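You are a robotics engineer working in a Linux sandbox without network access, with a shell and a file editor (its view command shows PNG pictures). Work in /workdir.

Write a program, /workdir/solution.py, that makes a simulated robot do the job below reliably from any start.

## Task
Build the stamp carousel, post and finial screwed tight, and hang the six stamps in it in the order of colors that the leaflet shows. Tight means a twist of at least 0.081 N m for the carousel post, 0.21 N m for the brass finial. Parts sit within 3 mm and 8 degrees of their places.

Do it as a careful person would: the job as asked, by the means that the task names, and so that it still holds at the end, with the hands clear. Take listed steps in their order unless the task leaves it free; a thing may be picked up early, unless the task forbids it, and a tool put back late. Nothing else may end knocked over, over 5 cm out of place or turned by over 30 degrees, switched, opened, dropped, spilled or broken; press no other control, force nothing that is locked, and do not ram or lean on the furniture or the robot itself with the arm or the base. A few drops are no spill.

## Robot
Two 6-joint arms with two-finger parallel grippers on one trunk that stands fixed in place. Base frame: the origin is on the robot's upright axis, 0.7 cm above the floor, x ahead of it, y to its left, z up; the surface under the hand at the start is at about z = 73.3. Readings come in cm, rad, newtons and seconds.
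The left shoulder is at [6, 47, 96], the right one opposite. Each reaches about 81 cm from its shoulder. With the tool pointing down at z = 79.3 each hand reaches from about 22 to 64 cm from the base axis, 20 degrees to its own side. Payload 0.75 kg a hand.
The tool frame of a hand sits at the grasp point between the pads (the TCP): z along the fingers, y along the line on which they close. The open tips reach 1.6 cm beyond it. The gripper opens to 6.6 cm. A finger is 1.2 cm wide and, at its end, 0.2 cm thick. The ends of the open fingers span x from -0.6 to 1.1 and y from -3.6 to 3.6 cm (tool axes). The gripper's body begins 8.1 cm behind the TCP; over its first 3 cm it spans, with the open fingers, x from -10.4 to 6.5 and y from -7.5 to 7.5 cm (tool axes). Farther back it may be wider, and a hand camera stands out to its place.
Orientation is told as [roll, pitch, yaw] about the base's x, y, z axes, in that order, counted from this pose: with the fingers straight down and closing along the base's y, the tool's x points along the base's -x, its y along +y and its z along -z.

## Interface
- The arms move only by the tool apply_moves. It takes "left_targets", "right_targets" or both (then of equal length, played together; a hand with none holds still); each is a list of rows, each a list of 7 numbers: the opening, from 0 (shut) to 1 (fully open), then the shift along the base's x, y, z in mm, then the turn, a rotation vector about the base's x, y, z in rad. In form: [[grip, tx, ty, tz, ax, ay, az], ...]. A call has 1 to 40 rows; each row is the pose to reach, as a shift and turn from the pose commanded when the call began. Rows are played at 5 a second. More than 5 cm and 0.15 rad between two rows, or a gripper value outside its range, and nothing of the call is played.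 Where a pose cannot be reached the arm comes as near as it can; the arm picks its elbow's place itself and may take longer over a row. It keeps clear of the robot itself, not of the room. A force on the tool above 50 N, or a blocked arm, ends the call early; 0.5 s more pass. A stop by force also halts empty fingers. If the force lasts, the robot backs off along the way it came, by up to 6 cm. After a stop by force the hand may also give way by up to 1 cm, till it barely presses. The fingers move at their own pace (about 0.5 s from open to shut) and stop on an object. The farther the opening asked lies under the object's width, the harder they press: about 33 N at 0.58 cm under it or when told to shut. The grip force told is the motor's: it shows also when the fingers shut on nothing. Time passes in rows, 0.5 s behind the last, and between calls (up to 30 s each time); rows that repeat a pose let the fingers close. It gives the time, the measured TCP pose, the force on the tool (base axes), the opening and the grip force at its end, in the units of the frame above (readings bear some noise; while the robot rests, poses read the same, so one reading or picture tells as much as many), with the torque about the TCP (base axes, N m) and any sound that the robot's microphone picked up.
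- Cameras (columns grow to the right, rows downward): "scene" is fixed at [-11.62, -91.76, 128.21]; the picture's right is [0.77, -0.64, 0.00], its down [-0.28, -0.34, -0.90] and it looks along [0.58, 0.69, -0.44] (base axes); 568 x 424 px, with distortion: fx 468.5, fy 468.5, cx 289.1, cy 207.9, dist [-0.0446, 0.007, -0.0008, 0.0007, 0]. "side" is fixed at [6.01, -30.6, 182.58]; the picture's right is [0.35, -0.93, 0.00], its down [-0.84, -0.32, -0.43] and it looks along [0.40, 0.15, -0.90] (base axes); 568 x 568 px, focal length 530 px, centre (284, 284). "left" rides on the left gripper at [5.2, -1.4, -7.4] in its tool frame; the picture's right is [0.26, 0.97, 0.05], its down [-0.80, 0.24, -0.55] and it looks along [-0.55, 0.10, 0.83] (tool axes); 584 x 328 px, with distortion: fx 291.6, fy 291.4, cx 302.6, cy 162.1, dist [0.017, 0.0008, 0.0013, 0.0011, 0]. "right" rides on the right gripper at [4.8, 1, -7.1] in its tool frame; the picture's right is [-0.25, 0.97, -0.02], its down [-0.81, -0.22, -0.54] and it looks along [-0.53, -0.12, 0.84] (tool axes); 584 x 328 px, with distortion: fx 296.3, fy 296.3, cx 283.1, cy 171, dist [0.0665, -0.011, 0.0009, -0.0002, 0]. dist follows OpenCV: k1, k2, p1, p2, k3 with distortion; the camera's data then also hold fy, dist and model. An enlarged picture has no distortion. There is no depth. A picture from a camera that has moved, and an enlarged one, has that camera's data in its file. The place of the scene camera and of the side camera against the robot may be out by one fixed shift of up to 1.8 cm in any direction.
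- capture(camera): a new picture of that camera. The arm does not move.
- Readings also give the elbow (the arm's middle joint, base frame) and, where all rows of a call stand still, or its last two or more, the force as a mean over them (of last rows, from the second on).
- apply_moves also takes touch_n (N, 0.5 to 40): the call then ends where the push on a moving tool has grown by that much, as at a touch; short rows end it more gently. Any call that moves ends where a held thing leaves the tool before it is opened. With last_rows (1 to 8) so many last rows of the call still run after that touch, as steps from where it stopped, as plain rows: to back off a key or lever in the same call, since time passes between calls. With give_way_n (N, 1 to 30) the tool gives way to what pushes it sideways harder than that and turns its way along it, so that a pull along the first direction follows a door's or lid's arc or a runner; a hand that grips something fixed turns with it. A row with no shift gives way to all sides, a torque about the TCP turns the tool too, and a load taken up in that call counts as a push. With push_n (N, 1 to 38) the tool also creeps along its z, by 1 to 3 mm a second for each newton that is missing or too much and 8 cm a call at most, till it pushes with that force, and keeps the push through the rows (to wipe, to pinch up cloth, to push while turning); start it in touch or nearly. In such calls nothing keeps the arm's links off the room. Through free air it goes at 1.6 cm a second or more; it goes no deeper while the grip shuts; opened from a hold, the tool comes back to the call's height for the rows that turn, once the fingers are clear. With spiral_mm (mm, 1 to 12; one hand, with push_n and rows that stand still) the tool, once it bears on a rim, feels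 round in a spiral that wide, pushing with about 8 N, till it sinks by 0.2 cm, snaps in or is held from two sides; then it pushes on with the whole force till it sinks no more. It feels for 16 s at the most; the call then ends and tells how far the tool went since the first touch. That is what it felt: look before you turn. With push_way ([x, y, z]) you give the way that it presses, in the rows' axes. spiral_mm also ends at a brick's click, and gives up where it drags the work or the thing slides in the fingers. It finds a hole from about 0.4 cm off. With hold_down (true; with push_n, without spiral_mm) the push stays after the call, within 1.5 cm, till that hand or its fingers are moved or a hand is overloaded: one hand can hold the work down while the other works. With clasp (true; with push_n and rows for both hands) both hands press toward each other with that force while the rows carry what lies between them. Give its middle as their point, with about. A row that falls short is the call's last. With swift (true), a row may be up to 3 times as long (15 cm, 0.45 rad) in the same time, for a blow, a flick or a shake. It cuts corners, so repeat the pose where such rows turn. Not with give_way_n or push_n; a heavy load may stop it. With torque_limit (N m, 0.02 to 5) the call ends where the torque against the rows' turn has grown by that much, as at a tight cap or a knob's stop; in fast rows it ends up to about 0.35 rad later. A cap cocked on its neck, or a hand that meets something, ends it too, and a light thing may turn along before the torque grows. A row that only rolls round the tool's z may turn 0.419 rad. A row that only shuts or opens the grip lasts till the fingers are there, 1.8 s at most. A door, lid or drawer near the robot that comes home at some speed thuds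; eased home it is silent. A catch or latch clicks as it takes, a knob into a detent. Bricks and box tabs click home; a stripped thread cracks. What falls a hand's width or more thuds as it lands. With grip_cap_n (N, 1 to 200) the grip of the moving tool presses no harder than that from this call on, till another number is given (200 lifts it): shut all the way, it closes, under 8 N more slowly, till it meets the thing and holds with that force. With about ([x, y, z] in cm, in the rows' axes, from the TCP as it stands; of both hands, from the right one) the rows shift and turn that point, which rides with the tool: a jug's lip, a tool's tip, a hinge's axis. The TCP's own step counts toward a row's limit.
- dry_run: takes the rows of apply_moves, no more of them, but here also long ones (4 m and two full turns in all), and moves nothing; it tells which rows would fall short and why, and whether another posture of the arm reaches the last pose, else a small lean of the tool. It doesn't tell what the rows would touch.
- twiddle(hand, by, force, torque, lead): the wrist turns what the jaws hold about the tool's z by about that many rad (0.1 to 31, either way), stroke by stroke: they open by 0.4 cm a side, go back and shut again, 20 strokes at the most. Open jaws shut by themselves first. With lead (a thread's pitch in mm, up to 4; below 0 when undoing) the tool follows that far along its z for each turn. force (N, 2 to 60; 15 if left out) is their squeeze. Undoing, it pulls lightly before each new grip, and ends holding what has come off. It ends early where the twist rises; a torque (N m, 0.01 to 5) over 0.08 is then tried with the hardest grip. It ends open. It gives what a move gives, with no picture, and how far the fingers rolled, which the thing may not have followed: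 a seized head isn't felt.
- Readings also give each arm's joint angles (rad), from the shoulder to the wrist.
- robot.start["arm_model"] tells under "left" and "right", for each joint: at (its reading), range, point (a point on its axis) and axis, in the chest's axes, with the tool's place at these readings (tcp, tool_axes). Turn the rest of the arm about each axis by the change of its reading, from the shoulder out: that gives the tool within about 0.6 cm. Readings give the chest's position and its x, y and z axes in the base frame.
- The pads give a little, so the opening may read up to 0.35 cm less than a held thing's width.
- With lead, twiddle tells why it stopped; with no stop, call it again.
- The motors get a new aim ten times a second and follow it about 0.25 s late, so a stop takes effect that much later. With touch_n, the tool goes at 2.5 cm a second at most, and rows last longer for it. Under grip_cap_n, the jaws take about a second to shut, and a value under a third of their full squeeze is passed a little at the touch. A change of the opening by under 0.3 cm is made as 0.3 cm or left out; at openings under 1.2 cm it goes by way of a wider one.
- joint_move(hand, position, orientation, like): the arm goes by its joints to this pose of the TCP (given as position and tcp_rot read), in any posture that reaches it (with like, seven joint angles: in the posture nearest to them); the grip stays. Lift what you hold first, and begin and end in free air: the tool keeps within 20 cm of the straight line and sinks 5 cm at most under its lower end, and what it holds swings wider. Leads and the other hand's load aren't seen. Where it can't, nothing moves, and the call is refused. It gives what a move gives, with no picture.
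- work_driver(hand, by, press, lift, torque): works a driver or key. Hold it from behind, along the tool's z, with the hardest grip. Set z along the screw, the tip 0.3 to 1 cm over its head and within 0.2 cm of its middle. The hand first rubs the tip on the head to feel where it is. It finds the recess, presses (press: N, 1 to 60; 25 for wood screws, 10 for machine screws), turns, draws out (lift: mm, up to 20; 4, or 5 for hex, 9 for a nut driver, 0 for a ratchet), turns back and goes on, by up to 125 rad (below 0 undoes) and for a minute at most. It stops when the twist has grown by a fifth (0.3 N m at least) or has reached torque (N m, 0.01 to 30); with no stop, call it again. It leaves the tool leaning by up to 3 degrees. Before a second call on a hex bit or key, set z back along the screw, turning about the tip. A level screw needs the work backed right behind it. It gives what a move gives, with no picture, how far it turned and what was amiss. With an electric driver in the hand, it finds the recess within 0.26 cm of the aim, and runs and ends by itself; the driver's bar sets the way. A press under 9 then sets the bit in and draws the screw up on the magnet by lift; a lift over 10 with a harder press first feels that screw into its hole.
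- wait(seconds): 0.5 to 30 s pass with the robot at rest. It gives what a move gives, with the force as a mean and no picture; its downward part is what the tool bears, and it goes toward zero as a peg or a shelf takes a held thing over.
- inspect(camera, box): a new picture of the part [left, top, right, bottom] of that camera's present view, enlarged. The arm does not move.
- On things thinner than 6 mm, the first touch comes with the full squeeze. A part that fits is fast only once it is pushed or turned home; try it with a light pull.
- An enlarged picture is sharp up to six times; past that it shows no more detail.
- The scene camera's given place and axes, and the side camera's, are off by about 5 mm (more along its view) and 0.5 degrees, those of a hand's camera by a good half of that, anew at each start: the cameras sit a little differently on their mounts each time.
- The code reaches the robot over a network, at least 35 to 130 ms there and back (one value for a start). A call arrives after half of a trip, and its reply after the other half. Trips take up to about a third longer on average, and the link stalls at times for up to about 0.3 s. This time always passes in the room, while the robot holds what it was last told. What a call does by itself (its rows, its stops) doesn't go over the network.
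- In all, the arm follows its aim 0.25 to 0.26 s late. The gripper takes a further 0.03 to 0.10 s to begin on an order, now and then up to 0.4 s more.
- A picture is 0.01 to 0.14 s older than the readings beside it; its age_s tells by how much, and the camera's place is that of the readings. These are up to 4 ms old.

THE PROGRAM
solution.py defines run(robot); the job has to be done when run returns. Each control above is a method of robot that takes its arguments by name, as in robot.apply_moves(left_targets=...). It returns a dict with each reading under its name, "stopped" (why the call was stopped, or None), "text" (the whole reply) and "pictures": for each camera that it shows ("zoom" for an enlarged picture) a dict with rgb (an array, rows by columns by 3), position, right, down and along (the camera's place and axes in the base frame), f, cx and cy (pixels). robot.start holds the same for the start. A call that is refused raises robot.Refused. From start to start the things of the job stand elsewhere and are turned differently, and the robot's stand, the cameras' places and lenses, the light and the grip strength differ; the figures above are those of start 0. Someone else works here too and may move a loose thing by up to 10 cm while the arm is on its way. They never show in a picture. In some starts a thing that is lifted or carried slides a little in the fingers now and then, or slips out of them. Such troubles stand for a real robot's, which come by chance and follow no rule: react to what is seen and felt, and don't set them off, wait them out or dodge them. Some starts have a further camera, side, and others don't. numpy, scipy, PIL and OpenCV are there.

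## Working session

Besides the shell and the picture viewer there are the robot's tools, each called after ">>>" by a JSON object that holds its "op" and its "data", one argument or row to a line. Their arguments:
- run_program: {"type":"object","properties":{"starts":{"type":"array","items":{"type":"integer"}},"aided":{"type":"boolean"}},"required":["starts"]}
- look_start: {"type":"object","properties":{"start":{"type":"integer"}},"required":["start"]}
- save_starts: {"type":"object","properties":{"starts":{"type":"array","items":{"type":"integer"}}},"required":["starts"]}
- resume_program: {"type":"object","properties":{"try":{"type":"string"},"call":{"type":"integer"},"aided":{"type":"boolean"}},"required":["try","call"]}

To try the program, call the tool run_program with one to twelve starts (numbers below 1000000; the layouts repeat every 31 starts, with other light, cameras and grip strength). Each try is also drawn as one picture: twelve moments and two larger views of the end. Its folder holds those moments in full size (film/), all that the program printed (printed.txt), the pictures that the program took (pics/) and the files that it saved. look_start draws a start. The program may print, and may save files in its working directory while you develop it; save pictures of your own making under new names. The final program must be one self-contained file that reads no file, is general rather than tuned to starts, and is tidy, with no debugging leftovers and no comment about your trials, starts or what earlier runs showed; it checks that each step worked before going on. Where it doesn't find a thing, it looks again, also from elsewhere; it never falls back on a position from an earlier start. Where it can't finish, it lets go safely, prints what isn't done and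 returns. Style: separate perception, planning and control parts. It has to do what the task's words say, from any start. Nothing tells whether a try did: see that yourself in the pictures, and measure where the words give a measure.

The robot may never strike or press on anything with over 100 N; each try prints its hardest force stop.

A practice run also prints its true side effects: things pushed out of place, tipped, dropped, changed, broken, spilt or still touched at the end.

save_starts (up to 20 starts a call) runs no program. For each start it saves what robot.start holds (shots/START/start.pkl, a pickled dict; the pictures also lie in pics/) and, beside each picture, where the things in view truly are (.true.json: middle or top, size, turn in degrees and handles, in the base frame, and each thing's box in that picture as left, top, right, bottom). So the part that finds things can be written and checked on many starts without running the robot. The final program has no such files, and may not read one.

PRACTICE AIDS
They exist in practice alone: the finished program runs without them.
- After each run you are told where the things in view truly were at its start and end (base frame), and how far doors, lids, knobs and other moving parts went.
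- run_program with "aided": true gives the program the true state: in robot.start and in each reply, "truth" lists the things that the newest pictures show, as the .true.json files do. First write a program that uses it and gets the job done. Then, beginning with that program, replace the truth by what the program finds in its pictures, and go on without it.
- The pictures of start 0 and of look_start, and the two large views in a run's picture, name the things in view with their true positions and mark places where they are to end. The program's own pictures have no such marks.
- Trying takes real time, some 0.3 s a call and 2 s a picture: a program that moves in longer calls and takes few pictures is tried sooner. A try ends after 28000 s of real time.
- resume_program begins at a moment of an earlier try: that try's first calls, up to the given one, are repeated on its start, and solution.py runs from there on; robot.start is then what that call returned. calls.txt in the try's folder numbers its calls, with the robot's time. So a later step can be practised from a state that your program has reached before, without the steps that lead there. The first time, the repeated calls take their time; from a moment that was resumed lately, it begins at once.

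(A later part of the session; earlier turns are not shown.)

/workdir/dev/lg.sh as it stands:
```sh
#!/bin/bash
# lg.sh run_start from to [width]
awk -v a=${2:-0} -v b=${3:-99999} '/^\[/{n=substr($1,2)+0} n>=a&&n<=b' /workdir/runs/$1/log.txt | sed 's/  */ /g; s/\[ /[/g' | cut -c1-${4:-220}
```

```bash
cd /workdir/dev; ./lg.sh 021_start4 108 | head -120
```

```text
[108] go right [0. 0.58 0.8 0. 2.01 0. ] [-1.2 -0. -1.2]
[111] go right [-0.09 -0.39 2.03 -0. 1.4 0. ] [-1.1 -0.5 -0.2]
[111] accept 1 foot [0.8 0.48 0.02]
[111] accept 1 disc [0.76 0.29 0.02]
[111] accept 6 stamp [0.57 0.57 0.54 0.49 0.48 0.45 0.24 0.2 0.19]
[111] accept 1 post [0.49 0.18 0.17]
[111] accept 1 finial [0.7 0.3 0.24]
[111] SURVEY missing [] table 74.5 s 0.9943416918327614 
 leaflet p[66.88 12.77 87.43] lean[0.94 -57.29] yaw1 s1.000 None 
 foot p[46.09 -9.69 74.47] lean[0. 0.] yaw0 s0.994 vsT [0 -3 -1] Tyaw 108 tilt 0 
 disc p[45.9 -43.84 74.93] lean[0.09 0.45] yaw42 s0.994 vsT [-2 -2 -2] Tyaw 42 tilt 0 
 blue p[48.74 26.28 74.99] lean[0. 0.] yaw-3 s0.994 vsT [2 -3 -2] Tyaw 177 tilt 0 
 white p[50.01 16.78 75. ] lean[0. 0.] yaw34 s0.994 vsT [2 -2 -2] Tyaw 34 tilt 0 
 green p[42.17 11.34 74.92] lean[0. 0.] yaw109 s0.994 vsT [1 -3 -2] Tyaw -73 tilt 0 
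 red p[42.91 18.9 75. ] lean[0. 0.] yaw-30 s0.994 vsT [2 -2 -2] Tyaw -30 tilt 0 
 black p[28.04 19.3 75.03] lean[0. 0.] yaw-1 s0.994 vsT [1 -2 -1] Tyaw -1 tilt 0 
 yellow p[30.23 26.39 75.07] lean[0. 0.] yaw40 s0.994 vsT [2 -2 -1] Tyaw -141 tilt 0 
 post p[31.99 -32.4 74.99] lean[0. 0.] yaw0 s0.994 vsT [-1 -2 -1] Tyaw 63 tilt 0 
 finial p[34.73 -40.1 74.95] lean[-0. -0.] yaw-0 s0.994 vsT [-2 -2 -2] Tyaw -29 tilt 0
[112] STEP set the foot in reach cpu 16
[112] HOP foot right tilt 11 cost 0.7 [31.6 -4.2 74.47] True
[114] go right [0.75 0.65 1.37 0.01 0.93 -0.04] [-0.7 -0.5 -0.4]
[116] fit q0.75 s0.5 foot p[46.04 -9.68 74.43] lean[0. 0.] yaw0 s0.994 d [-0.4 0.1 -0.4] vsT [-1 -3 -1] Tyaw 108 tilt 0
[117] move err [-0.2 0. 0.4] right p[45.71 -10. 80.83] lean[7.94 8.17] F[-12.8 -13.1 3.5] M[-0.26 0.17 0.02] w4.20 g0
[118] move err [-1.9 0.1 -0. ] right p[45.95 -9.58 77.85] lean[7.69 7.94] F[-12.8 -12. 4.6] M[-0.19 0.23 -0.03] w4.20 g0
[120] fit q0.67 s1.0 foot p[46.06 -9.68 74.42] lean[0. 0.] yaw0 s0.994 d [0.2 0. -0.2] vsT [0 -3 -1] Tyaw 108 tilt 0
[122] settle True 2 [-0.3 -0. 0.3]
[123] shut -0.22 right p[46.13 -9.6 77.87] lean[8.07 7.6 ] F[-9. -8.4 3.5] M[-0.08 0.07 -0.01] w2.46 g33
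[124] move err [12.8 -7.5 -1.1] right p[32.95 -4.86 77.76] lean[9.08 7.01] F[14.3 8.5 -7. ] M[-0.16 0.01 0.02] w2.43 g33
[125] move err [-4.9 2.4 0.3] right p[32.46 -4.62 77.79] lean[8.81 7.28] F[-4.3 0.6 2.9] M[-0.26 0.23 0. ] w2.34 g33
[127] move err [1.1 1.1 -0.1] right p[32.24 -4.89 80.74] lean[9.24 6.94] F[9.5 15.1 -6.6] M[0.23 -0.2 0.1 ] w4.23 g0
[128] move err [0.8 -0. -1. ] right p[31.83 -5.25 83.57] lean[9.1 6.68] F[3.3 5.8 -7.9] M[0.28 -0.1 -0.03] w4.23 g0
[130] fit q0.75 s0.5 foot p[33.07 -4.05 74.52] lean[-0. 0.] yaw-1 s0.994 d [6.6 6.6 0.5] vsT [0 -2 0] Tyaw 107 tilt 0
[131] STEP screw the post tight cpu 17
[131] HOP post right tilt 0 cost 0.5 [33.07 -4.05 77.6 ] True
[133] go right [0.51 -0.06 2.17 0. 1.04 -0.01] [0.5 0.7 3.3]
[135] fit q0.57 s1.0 post p[31.94 -32.43 75.12] lean[0. 0.] yaw0 s0.994 d [-0.5 -0.3 1.3] vsT [-2 -2 0] Tyaw 63 tilt 0
[136] move err [0.6 0.9 2. ] right p[32. -32.34 88.37] lean[0.49 0.21] F[1.9 1.2 7. ] M[-0.22 0.27 0.01] w3.33 g0
[137] move err [1.2 0.4 0.7] right p[32.06 -32.39 85.25] lean[0.4 0.25] F[2.2 2.4 5.8] M[-0.19 0.29 0.07] w3.33 g0
[139] fit q0.63 s2.0 post p[32.01 -32.44 75.02] lean[0. 0.] yaw-1 s0.994 d [0.6 -0.2 -1. ] vsT [-1 -2 -1] Tyaw 63 tilt 0
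[143] settle True 4 [0.6 -0.1 -0.1]
[144] shut -0.11 right p[32.08 -32.37 85.12] lean[-0.11 0.11] F[-10.9 -6.2 0.6] M[-0.15 0.07 0.01] w1.68 g33
[145] move err [-0.2 -0.7 -3.9] right p[32.07 -32.44 89.73] lean[-0.35 -0.05] F[-0.2 -0.8 -10.9] M[0.16 -0.31 0.02] w1.68 g33
[147] fit q0.76 s0.9 post p[31.92 -32.38 79.74] lean[0.59 -0.55] yaw-1 s0.994 d [0.4 0.4 0. ] vsT [0 -1 -1] Tyaw 63 tilt 1
[147] in hand [0.05 0. 2.83] [0. -0.6 -57.3] w 1.68
[148] go right [1.01 0.58 1.2 -0. 1.36 -2.4 ] [-0.1 -1.4 -0.7]
[150] fit q0.72 s0.9 post p[33.08 -4.16 81.47] lean[0.1 0.57] yaw164 s0.994 d [0.2 0.1 -0.6] vsT [2 -1 -1] Tyaw -131 tilt 1
[150] in hand [0.08 -0. 2.89] [0.2 -0.3 -57.3] w 1.68
[150] fit q0.71 s0.6 foot p[33.16 -4. 74.6 ] lean[-0. 0.] yaw-1 s0.994 d [0.9 0.5 0.8] vsT [1 -1 0] Tyaw 107 tilt 0
[151] move err [-0.4 0.1 0.7] right p[33.07 -3.97 88.9 ] lean[-0.03 -0.12] F[3.2 4.2 5.3] M[-0.3 0.14 -0.04] w1.68 g33
[153] fit q0.71 s0.9 post p[33.13 -4.05 78.74] lean[0.14 0.55] yaw164 s0.994 d [0. -0. 0.1] vsT [1 -1 -1] Tyaw -131 tilt 1
[153] in hand [0.08 -0. 2.88] [0.3 -0.3 -57.3] w 1.68
[153] fit q0.72 s1.0 foot p[33.15 -4.01 74.58] lean[-0. 0.] yaw-1 s0.994 d [-0.1 -0. -0.2] vsT [1 -1 0] Tyaw 107 tilt 0
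[154] move err [0.9 0.5 0.1] right p[33.18 -3.93 88.11] lean[-0.03 -0.12] F[1. 2.9 4.8] M[-0.24 0.09 0.05] w1.68 g33
[159] settle True 5 [0.1 0.3 -0.5]
[160] bear 5.0 moved [-0.7 -1. -3.4] right p[33.03 -4.06 87.72] lean[-0.51 -0.68] F[-2.8 -4.1 6.7] M[0.29 -0.12 0.01] w1.68 g33
[165] turn False moved [-1.6 -0. -0.4] 2 5 1 1 [-0.2 2.6 9.9] foo[33.1, -3.9, 76.1]/107/0 pos[32.6, -3.8, 84.0]/-39/0
[167] move err [-2.1 -2.8 -13.6] right p[33.14 -4.27 87.44] lean[-0.97 -1.36] F[5.6 10.1 -15.4] M[-0.21 0.22 0.01] w1.68 g33
[169] fit q0.70 s0.9 post p[33.17 -4.34 77.49] lean[0.19 0.43] yaw164 s0.994 d [0.3 0.6 1.9] vsT [1 -2 0] Tyaw 110 tilt 0
[169] in hand [0.1 -0.03 2.69] [-0.9 0.8 -57.3] w 1.68
[169] fit q0.43 s0.9 foot p[33.18 -4.02 74.55] lean[-0. 0.] yaw-1 s0.994 d [0.2 -0.1 -0.3] vsT [1 2 -1] Tyaw 112 tilt 0
[170] move err [0.2 -0.5 -5.6] right p[33.27 -4.25 87.33] lean[-0.28 -0.49] F[13.5 23.9 -4.3] M[-0.36 0.31 -0.03] w1.68 g33
[172] settle True 2 [1.2 1. 0.8]
[173] bear 5.0 moved [-2.1 -0.5 -6.4] right p[33.15 -4.15 87.33] lean[-0.89 -1.22] F[-1.7 -3.1 14.2] M[0.09 -0.07 0. ] w1.68 g33
[178] turn False moved [0.5 -0.9 -1.4] 0 6 6 8 [-2. -2.4 9.5] foo[33.1, -4.1, 76.1]/112/0 pos[33.1, -4.1, 83.7]/-158/0
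[179] bear 0 moved [0.1 -0. -0. ] right p[33.2 -4.23 87.17] lean[-1.4 -1.51] F[10.4 13.5 0.6] M[-0.22 0.28 0.03] w1.68 g33
[183] fit q0.76 s1.0 post p[33.18 -4.2 77.23] lean[-0. 0.] yaw-105 s0.994 d [1.4 0.2 0.1] vsT [1 -1 -1] Tyaw -159 tilt 0
[184] move err [-0.9 1.4 2.8] right p[33.08 -4.06 85.57] lean[0.01 0.32] F[11.4 18.4 -2.5] M[-0.23 0.15 0. ] w3.30 g0
[187] settle True 3 [-0.7 0.3 0.6]
[188] shut -0.08 right p[33.13 -4.22 85.38] lean[0.12 0.35] F[-0.6 -0.6 -4.3] M[0.31 -0.23 0.08] w1.71 g20
[189] bear 3.0 moved [0.1 -0. -0. ] right p[33.14 -4.22 85.38] lean[0.12 0.35] F[-4.2 -7.1 1.3] M[0.34 -0.25 -0.04] w1.71 g20
[193] turn False moved [0.6 -0. -1. ] 0 3 7 7 [7.1 12.5 10.1] foo[33.1, -4.1, 76.1]/112/0 pos[33.1, -4.1, 83.7]/-67/0
[194] bear 0 moved [-0. -0.1 -0. ] right p[33.2 -4.23 85.28] lean[-0.66 0.11] F[-0.4 -1.8 0.3] M[-0.32 0.01 0.03] w1.71 g20
[198] fit q0.68 s0.8 post p[33.17 -4.2 77.15] lean[-0. 0.] yaw-105 s0.994 d [-0. -0.1 -0.9] vsT [1 -1 -2] Tyaw -67 tilt 0
[199] move err [2.3 1.9 1.8] right p[33.41 -4.01 85.39] lean[0.37 0.54] F[0.9 2.1 0.8] M[0.21 -0.2 0.01] w3.30 g0
[202] settle True 3 [0. 0.6 -0.2]
[203] shut -0.08 right p[33.11 -4.25 85.16] lean[-0.23 -0.05] F[-2.3 -3.4 1.7] M[-0.35 0.03 0.06] w1.71 g19
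[204] bear 3.0 moved [0.1 0.2 -0. ] right p[33.12 -4.23 85.16] lean[-0.11 -0.08] F[0.7 2.2 10.9] M[-0.4 0.23 -0.01] w1.71 g19
[208] turn False moved [0.9 -0.4 -1.1] -1 -1 5 5 [4.7 7.2 12.8] foo[33.1, -4.1, 76.1]/112/0 pos[33.1, -4.1, 83.6]/25/0
[209] bear 0 moved [-0.1 0.1 0.2] right p[33.2 -4.26 85.07] lean[-0.71 -0.08] F[-8.7 -11.7 -10.7] M[-0.04 -0.11 -0.03] w1.71 g19
[213] fit q0.69 s0.8 post p[33.16 -4.19 77.05] lean[-0. 0.] yaw-105 s0.994 d [-0.2 0.1 -1. ] vsT [1 -1 -2] Tyaw 24 tilt 0
[214] move err [0.2 -0.1 0.7] right p[33.18 -4.2 85.18] lean[0.16 0.24] F[13.5 20. -2.1] M[-0.25 0.19 -0.07] w3.30 g0
[214] settle True 0 [0.2 -0.1 0.7]
[215] shut -0.08 right p[33.13 -4.22 85.18] lean[0.15 0.24] F[2. 3.1 -1.2] M[0.37 -0.17 0.05] w1.71 g20
[216] bear 3.0 moved [-0. 0.1 0. ] right p[33.13 -4.21 85.18] lean[0.21 0.26] F[0.6 -0.4 6.2] M[0. -0.01 0.01] w1.71 g20
[220] turn False moved [0.2 -2.4 -0.8] -1 5 4 8 [0.8 -0.6 0. ] foo[33.1, -4.3, 76.1]/109/0 pos[33.1, -4.3, 83.5]/116/0
[221] bear 0 moved [0.4 -0.1 0.1] right p[33.19 -4.46 85.11] lean[-0.59 -0.29] F[-6.5 -11.9 0. ] M[0.2 -0.23 0.04] w1.71 g19
[225] fit q0.71 s0.8 post p[33.2 -4.44 76.94] lean[-0. 0.] yaw-105 s0.994 d [0.5 -2.5 -1.1] vsT [1 -1 -2] Tyaw 116 tilt 0
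[227] settle True 2 [-0.4 0.5 -0.3]
[228] shut -0.08 right p[33.24 -4.41 84.97] lean[0.44 -0.5 ] F[-3. -5.8 -0.1] M[0.44 0.02 0.04] w1.71 g19
[229] bear 3.0 moved [0.1 -0. -0.1] right p[33.25 -4.41 84.95] lean[0.52 -0.36] F[8.7 13.1 12.1] M[-0.32 0.19 -0.03] w1.71 g19
[251] turn False moved [-1.4 -0.2 -0.8] 1 1 0 3 7 5 6 12 6* 5 6 10 8* 3 8 9 1 2 [-4.2 -6.9 1.9] foo[33.1, -4.3, 76.1]/109/0 pos[33.1, -4.4, 83.4]/-153/0
[252] bear 0 moved [0.1 -0.4 0. ] right p[33.12 -4.46 84.88] lean[0.02 -0.51] F[2.8 5. -0.2] M[-0.1 -0.11 0.12] w1.71 g20
[256] fit q0.79 s0.7 post p[33.2 -4.51 76.86] lean[-0. 0.] yaw-105 s0.994 d [-0. -0.6 -0.8] vsT [1 -1 -2] Tyaw -153 tilt 0
[256] settle True 0 [0.2 -0.2 -0.9]
[257] shut -0.08 right p[33.09 -4.51 84.65] lean[0.28 -0.56] F[7.7 12.1 3.4] M[-0.28 0.31 0. ] w1.71 g19
[258] bear 3.0 moved [-0.1 0. 0. ] right p[33.08 -4.51 84.65] lean[0.28 -0.56] F[-3.2 -4. 5. ] M[-0.22 0.09 -0.01] w1.71 g19
[275] turn True moved [1.6 0.4 -0.7] 8 8 7 6 7 1 2 2 11 10* 7 16 17* [-4.5 -6.5 4.8] foo[33.1, -4.4, 76.1]/108/0 pos[33.1, -4.4, 83.3]/37/0
[276] bear 0 moved [-0.2 -0.7 0.1] right p[33.22 -4.55 84.59] lean[-0.01 -1.18] F[0.7 0.1 -4.9] M[0.17 -0.28 0.07] w1.71 g19
[280] fit q0.59 s0.7 post p[33.16 -4.63 76.83] lean[-0. 0.] yaw-105 s0.994 d [-0.4 -1.3 -0.3] vsT [1 -2 -1] Tyaw 37 tilt 0
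[286] settle True 6 [-0. -0.6 -1.4]
[287] shut -0.11 right p[33.31 -4.38 84.72] lean[-0.48 -0.36] F[10.5 17.6 2.2] M[-0.47 0.01 -0.03] w1.68 g33
[288] bear 7.0 moved [-0.1 0. 0. ] right p[33.3 -4.38 84.72] lean[-0.48 -0.36] F[-2.1 -4.8 9.8] M[-0.25 0.18 -0.02] w1.68 g33
[294] bear 0 moved [-0.4 -1. 0.3] right p[33.27 -4.46 84.76] lean[-0.65 -0.85] F[-8.3 -11.9 -8.3] M[-0.03 0.03 0. ] w1.68 g33
[295] turn True moved [1.7 1.5 2. ] 16 27 25* [-2.3 -5.1 -5.5] foo[33.1, -4.5, 76.1]/107/0 pos[33.1, -4.5, 83.3]/36/0
[296] move err [1. -0. 0.4] right p[33.43 -4.39 87.8 ] lean[-0.57 -1.04] F[0.1 -0.1 -9. ] M[0.33 -0.1 0.01] w3.30 g0
[297] move err [-0. -0.4 0.4] right p[33.46 -4.38 90.84] lean[-0.57 -1.04] F[-1.4 -1.5 -8.6] M[0.29 -0.12 0. ] w3.30 g0
[298] go right [1. 0.55 1.21 -0. 1.38 -2. ] [-0.3 0.7 2.4]
[301] go right [1. 0.55 1.21 -0. 1.38 0. ] [-2. 0.6 2.3]
[304] go right [1. 0.55 1.21 -0. 1.38 2. ] [-0.9 0.6 2. ]
[306] fit q0.53 s2.8 post p[33.2 -4.6 76.8] lean[-0. 0.] yaw-105 s0.994 d [0.5 0.3 -0.3] vsT [1 -1 -1] Tyaw 36 tilt 0
[307] STEP put the disc on cpu 18
[307] HOP disc right tilt 0 cost 0.5 [33.2 -4.6 87.24] True
[309] go right [0.09 0.39 1.85 -0.01 0.91 -0.12] [2. 1.1 0.7]
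[311] fit q0.86 s0.6 disc p[45.88 -43.85 74.98] lean[0.09 0.45] yaw42 s0.994 d [-0.2 -0.1 0.5] vsT [-2 -2 -1] Tyaw 42 tilt 0
[312] move err [1.4 -0.1 2.9] right p[46.4 -43.75 80.47] lean[-0.27 -0.55] F[3.4 1.1 5.3] M[-0.04 0.27 -0.07] w4.08 g0
[313] move err [0.6 -0.7 2.5] right p[46.31 -43.82 77.42] lean[-0.27 -0.54] F[3.3 0.3 5.8] M[0.03 0.32 -0.06] w4.08 g0
[315] fit q0.83 s1.1 disc p[45.89 -43.88 74.97] lean[0.09 0.45] yaw42 s0.994 d [0.2 -0.3 -0.1] vsT [-2 -3 -1] Tyaw 42 tilt 0
[316] settle True 1 [0.8 0. 0.6]
[317] shut -0.07 right p[46.34 -43.8 77.18] lean[0.23 -0.41] F[7.5 -0.1 9. ] M[0.28 0.54 -0.02] w2.52 g34
```

```bash
cd /workdir/dev && wc -l src/*.py h_log.py h2.py && cat build.sh lg.sh && cat src/00_head.py src/10_geom.py src/15_shapes.py
```

```text
    28 src/00_head.py
   163 src/10_geom.py
   169 src/15_shapes.py
   205 src/20_views.py
   148 src/25_fit.py
    65 src/30_leaflet.py
   235 src/35_scene.py
    75 src/40_plan.py
    46 src/42_viewpoints.py
   219 src/44_transfers.py
   193 src/50_arm.py
   140 src/55_hand.py
   211 src/60_skills.py
   141 src/70_job.py
    36 h_log.py
    47 h2.py
  2121 total
#!/bin/bash
# usage: build.sh [extra files appended]
cd /workdir/dev; cat src/*.py "$@" > /workdir/solution.py; python3 -m py_compile /workdir/solution.py && wc -l /workdir/solution.py
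#!/bin/bash
# lg.sh run_start from to [width]
awk -v a=${2:-0} -v b=${3:-99999} '/^\[/{n=substr($1,2)+0} n>=a&&n<=b' /workdir/runs/$1/log.txt | sed 's/  */ /g; s/\[ /[/g' | cut -c1-${4:-220}
"""Builds the stamp carousel and hangs the six stamps in the leaflet's order of colours.

The file has five parts: geometry, perception, planning, control and the job itself.
Lengths are in cm, angles in rad, poses are 4 x 4 matrices in the base frame.
"""
import collections
import functools
import itertools

import cv2
import numpy as np
from scipy.ndimage import distance_transform_edt
from scipy.optimize import least_squares, linear_sum_assignment
from scipy.spatial import ConvexHull, cKDTree
from scipy.spatial.transform import Rotation

SIDES = ("left", "right")
OUTWARD = {"left": 1.0, "right": -1.0}
PARTS = ("foot", "post", "disc", "finial")
COLOURS = ("red", "yellow", "green", "blue", "white", "black")
UP = np.array([0.0, 0.0, 1.0])
FULL_OPENING = 6.6


class Trouble(Exception):
    """A step did not work out."""


# ======================================================================================
# Geometry
# ======================================================================================

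def norm(vector):
    return np.linalg.norm(vector, axis=-1)


def unit(vector):
    vector = np.asarray(vector, float)
    return vector / np.maximum(norm(vector), 1e-12)[..., None]


def wrap(angle, period=2 * np.pi):
    return (angle + period / 2) % period - period / 2


def heading(angle):
    """The level unit vector at this azimuth."""
    return np.array([np.cos(angle), np.sin(angle), 0.0])


def azimuth(vector):
    return np.arctan2(vector[1], vector[0])


def rotation(vector):
    return cv2.Rodrigues(np.asarray(vector, float))[0]


def rotation_vector(matrix):
    return Rotation.from_matrix(matrix[..., :3, :3]).as_rotvec()


def make_pose(position=(0, 0, 0), axes=np.eye(3)):
    pose = np.eye(4)
    pose[:3, :3] = axes[:3, :3]
    pose[:3, 3] = position
    return pose


def inverse(pose):
    return make_pose(-pose[:3, 3] @ pose[:3, :3], pose[:3, :3].T)


def place(pose, points):
    """Points of the pose's own frame, in the frame that the pose is given in."""
    return np.asarray(points, float) @ pose[:3, :3].T + pose[:3, 3]


def shifted(pose, shift):
    return make_pose(pose[:3, 3] + shift, pose)


def turned(pose, vector, about=None):
    """The pose after a turn by a rotation vector about a point (its own origin if none)."""
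    about = pose[:3, 3] if about is None else about
    turn = rotation(vector)
    return make_pose(about + turn @ (pose[:3, 3] - about), turn @ pose[:3, :3])


def turn_onto(direction, goal):
    """The rotation vector of the least turn that lays one direction on another."""
    cross = np.cross(direction, goal)
    return unit(cross) * np.arctan2(norm(cross), np.dot(direction, goal))


def lean(pose, direction=UP):
    """The angle between a pose's z axis and a direction."""
    return np.arccos(np.clip(pose[:3, 2] @ direction, -1, 1))


def upright(position, yaw=0.0):
    return make_pose(position, rotation(UP * yaw))


def tool_axes(yaw, tilt=0.0, roll=0.0):
    """Tool axes: fingers down, then raised by tilt toward the azimuth yaw, then rolled about themselves."""
    return rotation(UP * yaw) @ rotation([0, np.pi - tilt, 0]) @ rotation(UP * roll)


def between(start, goal, shares):
    """Poses on the straight way from start to goal."""
    shares = np.asarray(shares, float)[:, None]
    poses = np.tile(np.eye(4), (len(shares), 1, 1))
    turn = rotation_vector(goal[:3, :3] @ start[:3, :3].T)
    poses[:, :3, :3] = Rotation.from_rotvec(shares * turn).as_matrix() @ start[:3, :3]
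    poses[:, :3, 3] = start[:3, 3] + shares * (goal[:3, 3] - start[:3, 3])
    return poses


def axis_turns(axis, angles):
    """Rotation matrices about the y (1) or z (2) axis for an array of angles."""
    angles = np.asarray(angles, float)
    i, j = (axis + 1) % 3, (axis + 2) % 3
    matrices = np.zeros(angles.shape + (3, 3))
    matrices[..., axis, axis] = 1
    matrices[..., i, i] = matrices[..., j, j] = np.cos(angles)
    matrices[..., j, i] = np.sin(angles)
    matrices[..., i, j] = -matrices[..., j, i]
    return matrices


class Kinematics:
    """One arm: waist, shoulder, elbow and a roll-pitch-roll wrist. Works on arrays of postures, too."""

    JOINTS = [0, 1, 3, 4, 5, 6]

    def __init__(self, model, chest):
        points = np.array(model["point"]) + chest
        self.limits = np.array(model["range"])[self.JOINTS]
        self.mirror = np.sign(model["axis"][0][2])
        self.shoulder = points[1]
        upper = points[3] - points[1]
        self.upper_arm = norm(upper)
        self.crook = np.arctan2(upper @ heading(self.mirror * model["at"][0]), upper[2]) - model["at"][1]
        self.forearm = norm(points[5] - points[3])
        self.hand = norm(np.array(model["tcp"]) + chest - points[5])

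    def _forearm_axes(self, q):
        return axis_turns(2, self.mirror * q[..., 0]) @ axis_turns(1, q[..., 1] + q[..., 2])

    def elbow_and_wrist(self, q):
        upper = axis_turns(2, self.mirror * q[..., 0]) @ axis_turns(1, q[..., 1] + self.crook)
        elbow = self.shoulder + self.upper_arm * upper[..., 2]
        return elbow, elbow + self.forearm * self._forearm_axes(q)[..., 2]

    def forward(self, q):
        q = np.asarray(q, float)
        pose = np.zeros(q.shape[:-1] + (4, 4))
        pose[..., :3, :3] = (self._forearm_axes(q) @ axis_turns(2, self.mirror * q[..., 3])
                             @ axis_turns(1, q[..., 4]) @ axis_turns(2, self.mirror * q[..., 5]))
        pose[..., :3, 3] = self.elbow_and_wrist(q)[1] + self.hand * pose[..., :3, 2]
        pose[..., 3, 3] = 1
        return pose

    def solve(self, pose):
        """Joint angles for a tool pose, with the elbow up and the wrist bent its usual way."""
        wrist = pose[..., :3, 3] - self.hand * pose[..., :3, 2] - self.shoulder
        a, b, reach = self.upper_arm, self.forearm, norm(wrist)
        bend = np.arccos(np.clip((reach ** 2 - a * a - b * b) / (2 * a * b), -1, 1))
        q = np.zeros(pose.shape[:-2] + (6,))
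        q[..., 0] = self.mirror * np.arctan2(wrist[..., 1], wrist[..., 0])
        q[..., 1] = np.arccos(wrist[..., 2] / reach) - np.arctan2(b * np.sin(bend), a + b * np.cos(bend)) - self.crook
        q[..., 2] = bend + self.crook
        rest = np.swapaxes(self._forearm_axes(q), -1, -2) @ pose[..., :3, :3]
        q[..., 3] = self.mirror * np.arctan2(rest[..., 1, 2], rest[..., 0, 2])
        q[..., 4] = np.arccos(np.clip(rest[..., 2, 2], -1, 1))
        q[..., 5] = self.mirror * np.arctan2(rest[..., 2, 1], -rest[..., 2, 0])
        return q

    def slack(self, q):
        """How far a posture is from the joints' ends and from a straight elbow or wrist; negative if too near."""
        room = np.minimum(q - self.limits[:, 0], self.limits[:, 1] - q).min(axis=-1)
        return np.min([room - 0.12, q[..., 2] - self.crook - 0.42, q[..., 4] - 0.25], axis=0)

    def jacobian(self, q, point):
        """Shift of a point of the tool's frame, and turn of the tool, for a small turn of each joint."""
        here, moved = self.forward(q), self.forward(q + 1e-5 * np.eye(6))
        shift = moved[:, :3, :3] @ point + moved[:, :3, 3] - place(here, point)
        return np.hstack([shift, rotation_vector(moved[:, :3, :3] @ here[:3, :3].T)]).T / 1e-5


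# ======================================================================================
# Geometry: the shapes of the parts and of the hand
# ======================================================================================

class Solid:
    """A union of convex pieces, each given by its corners."""

    def __init__(self, pieces):
        planes = [np.unique(ConvexHull(piece).equations.round(4), axis=0) for piece in pieces]
        self.corners = np.vstack(pieces)
        self.planes = np.vstack(planes)
        self.firsts = np.cumsum([0] + [len(own) for own in planes[:-1]])

    def _heights(self, points):
        return points @ self.planes[:, :3].T + self.planes[:, 3]

    def distance(self, points):
        """A lower bound of each point's distance from the solid; negative inside."""
        return np.maximum.reduceat(self._heights(points), self.firsts, axis=-1).min(axis=-1)

    def hides(self, eye, points, margin):
        """Whether the solid, grown by the margin, lies between the eye and each point."""
        here, there = self._heights(points) - margin, self._heights(eye) - margin
        crossing = here / np.where(here == there, 1.0, here - there)
        enters = np.where(here > 0, np.where(there < 0, crossing, 2.0), 0.0)
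        leaves = np.where((here <= 0) & (there > 0), crossing, 1.0)
        return (np.maximum.reduceat(enters, self.firsts, axis=-1)
                < np.minimum.reduceat(leaves, self.firsts, axis=-1)).any(axis=-1)


def box(xs, ys, zs):
    return np.array(list(itertools.product(xs, ys, zs)), float)


@functools.lru_cache(maxsize=None)
def hand_solid(opening):
    """The gripper in its tool frame."""
    sections = [(1.62, -0.15, 0.9, 0.0, 0.2), (-3.1, -2.2, 2.05, 0.5, 2.6),
                (-4.5, -2.85, 2.95, 0.65, 2.85), (-7.2, -2.1, 2.1, 0.8, 2.85)]
    fingers = [np.vstack([box((x0, x1), side * (opening / 2 + np.array([y0, y1])), [z])
                          for z, x0, x1, y0, y1 in run])
               for side in (-1, 1) for run in (sections[:2], sections[1:])]
    return Solid(fingers + [box((-1.9, 1.9), (-7.6, 7.6), (-9.7, -7.2)), box((-4, 2.5), (-3, 3), (-22, -8.4)),
                            box((-10.8, -4), (-2.5, 2.5), (-13.8, -9.4))])


HAND_CAMERA = Solid([box((2, 6.7), (-2.6, 2.6), (-9.4, -6.8))])


def circle(count):
    angles = np.arange(count) * 2 * np.pi / count
    return np.column_stack([np.cos(angles), np.sin(angles)])


def loft(outline, profile):
    """Rings of points: an outline, scaled and raised by each (factor, height) of the profile."""
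    return np.array([[(factor * x, factor * y, z) for x, y in outline] for factor, z in profile])


def lathe(*profile):
    return loft(circle(72 if max(radius for radius, _ in profile) > 3 else 36), profile)


def slab(length, width, low, high):
    return loft(np.array([(1, 1), (-1, 1), (-1, -1), (1, -1)]) * [length / 2, width / 2], [(1, low), (1, high)])


class Shape:
    """A part at its usual size, about its z axis with its underside at z = 0. `faint` pieces show few edges."""

    def __init__(self, *plain, faint=()):
        lofts, edges = [*plain, *faint], []
        for rings in lofts:
            onward = np.roll(rings, -1, axis=1)
            walls = unit(np.cross((onward - rings)[:-1], np.diff(rings, axis=0)))
            cap = np.tile(UP, (1, rings.shape[1], 1))
            faces = np.vstack([-cap, walls, cap])
            edges += [np.stack([rings, onward, faces[:-1], faces[1:]], axis=2),
                      np.stack([rings[:-1], rings[1:], np.roll(walls, 1, axis=1), walls], axis=2)]
        self.starts, self.ends, *self.faces = np.vstack([own.reshape(-1, 4, 3) for own in edges]).swapaxes(0, 1)
        self.plain = np.arange(len(self.starts)) < sum(own[..., 0, 0].size for own in edges[:2 * len(plain)])
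        self.sharp = np.sum(self.faces[0] * self.faces[1], axis=1) < 0.5
        coarse = [rings[:, ::3 if rings.shape[1] > 4 else 1] for rings in lofts if len(rings) > 1]
        self.solid = Solid([rings.reshape(-1, 3) for rings in coarse])
        self.height = self.starts[:, 2].max()
        self.radius = norm(self.starts[:, :2]).max()
        dense = np.vstack([self.starts + share * (self.ends - self.starts) for share in np.linspace(0, 1, 16)])
        self.skin = dense[np.unique(np.round(dense / 0.7), axis=0, return_index=True)[1]]

    def edges_seen(self, eye):
        """The starts and ends of the edges that face the eye, and which of them are on the outline."""
        one, other = (np.sum((eye - self.starts) * faces, axis=1) > 0 for faces in self.faces)
        seen = (one != other) | (one & self.sharp)
        return self.starts[seen], self.ends[seen], ((one != other) & self.plain)[seen]


BOARD_THICKNESS = 0.6
SEAT_RADIUS, DISC_RADIUS, PLATE_TOP, HUB_TOP = 5.2, 6.8, 0.4, 1.6
BOSS_TOP, POST_SHOULDER, KNOB_UNDERSIDE, KNOB_MIDDLE = 2.3, 10.5, 4.3, 5.4


def disc_outline():
    half = [(SEAT_RADIUS + 0.76 * np.cos(a), 0.76 * np.sin(a)) for a in np.radians([167, 141, 115, 89, 52])]
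    half += [(6.2, 0.6)] + [DISC_RADIUS * heading(a)[:2] for a in np.radians([8, 14, 20, 27])]
    sector = np.vstack([np.array(half[::-1]) * [1, -1], half])
    return np.vstack([sector @ rotation(UP * k * np.pi / 3)[:2, :2].T for k in range(6)])


KNOB = lathe((1.1, KNOB_UNDERSIDE), (1.25, 4.6), (1.25, 5.75), (0.97, 6.4), (0.48, 6.7))
SHAPES = {
    "foot": Shape(lathe((6.25, 0), (6.2, 0.75), (5.0, 1.3), (1.5, 1.6)), lathe((1.38, 1.6), (1.2, BOSS_TOP)),
                  lathe((0.4, BOSS_TOP), (0.4, 2.9), (0.29, 3.1))),
    "post": Shape(lathe((0.9, 0), (0.9, POST_SHOULDER - 0.08), (0.82, POST_SHOULDER)),
                  lathe((0.4, POST_SHOULDER), (0.4, 12.6), (0.29, 12.8)), lathe((0.42, 0))),
    "disc": Shape(loft(disc_outline(), [(1, 0), (1, PLATE_TOP)]), lathe((1.3, PLATE_TOP), (1.3, HUB_TOP)),
                  lathe((0.43, HUB_TOP)), lathe((0.43, 0))),
    "finial": Shape(lathe((0.9, 0), (0.9, 0.3)), lathe((1.38, 0.3), (1.38, 1.45), (1.12, 1.75), (0.2, 2.0)),
                    lathe((0.42, 0))),
    "stamp": Shape(slab(4.36, 1.96, 0.32, 1.68), lathe((0.5, 2.2), (0.5, KNOB_UNDERSIDE)), KNOB,
                   faint=[slab(4.2, 1.8, 0, 0.3), slab(3.9, 2.0, 0.45, 1.55), lathe((0.8, 1.7), (0.5, 2.2))]),
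    "knob": Shape(KNOB),
    "leaflet": Shape(loft([(-15, 0), (-5.3, -16.7), (15, 0)], [(1, z) for z in np.linspace(0, 42, 22)])),
}


class Thing:
    """A shape with a name, a size and a pose."""

    def __init__(self, name, scale=1.0, pose=None):
        self.name, self.scale, self.pose = name, scale, pose
        self.kind = "stamp" if name in COLOURS else name
        self.shape = SHAPES[self.kind]

    def __str__(self):
        return f"the {self.name} stamp" if self.kind == "stamp" else f"the {self.name}"

    def at(self, pose):
        return Thing(self.name, self.scale, pose)

    def points(self, own):
        return place(self.pose, np.asarray(own) * self.scale)

    def own(self, points):
        return place(inverse(self.pose), points) / self.scale

    def level(self, height):
        """The point of its axis at this height of the shape."""
        return self.points(UP * height)

    @property
    def middle(self):
        return self.level(self.shape.height / 2)

    @property
    def skin(self):
        return self.points(self.shape.skin)

    @property
    def reach(self):
        return self.scale * np.hypot(self.shape.radius, self.shape.height / 2)

    def hides(self, eye, points, margin):
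        return self.shape.solid.hides(self.own(eye), self.own(points), margin)

    def overlaps(self, other):
        return min(a.shape.solid.distance(a.own(np.vstack([b.skin, b.middle]))).min()
                   for a, b in ((self, other), (other, self))) < -0.35
```

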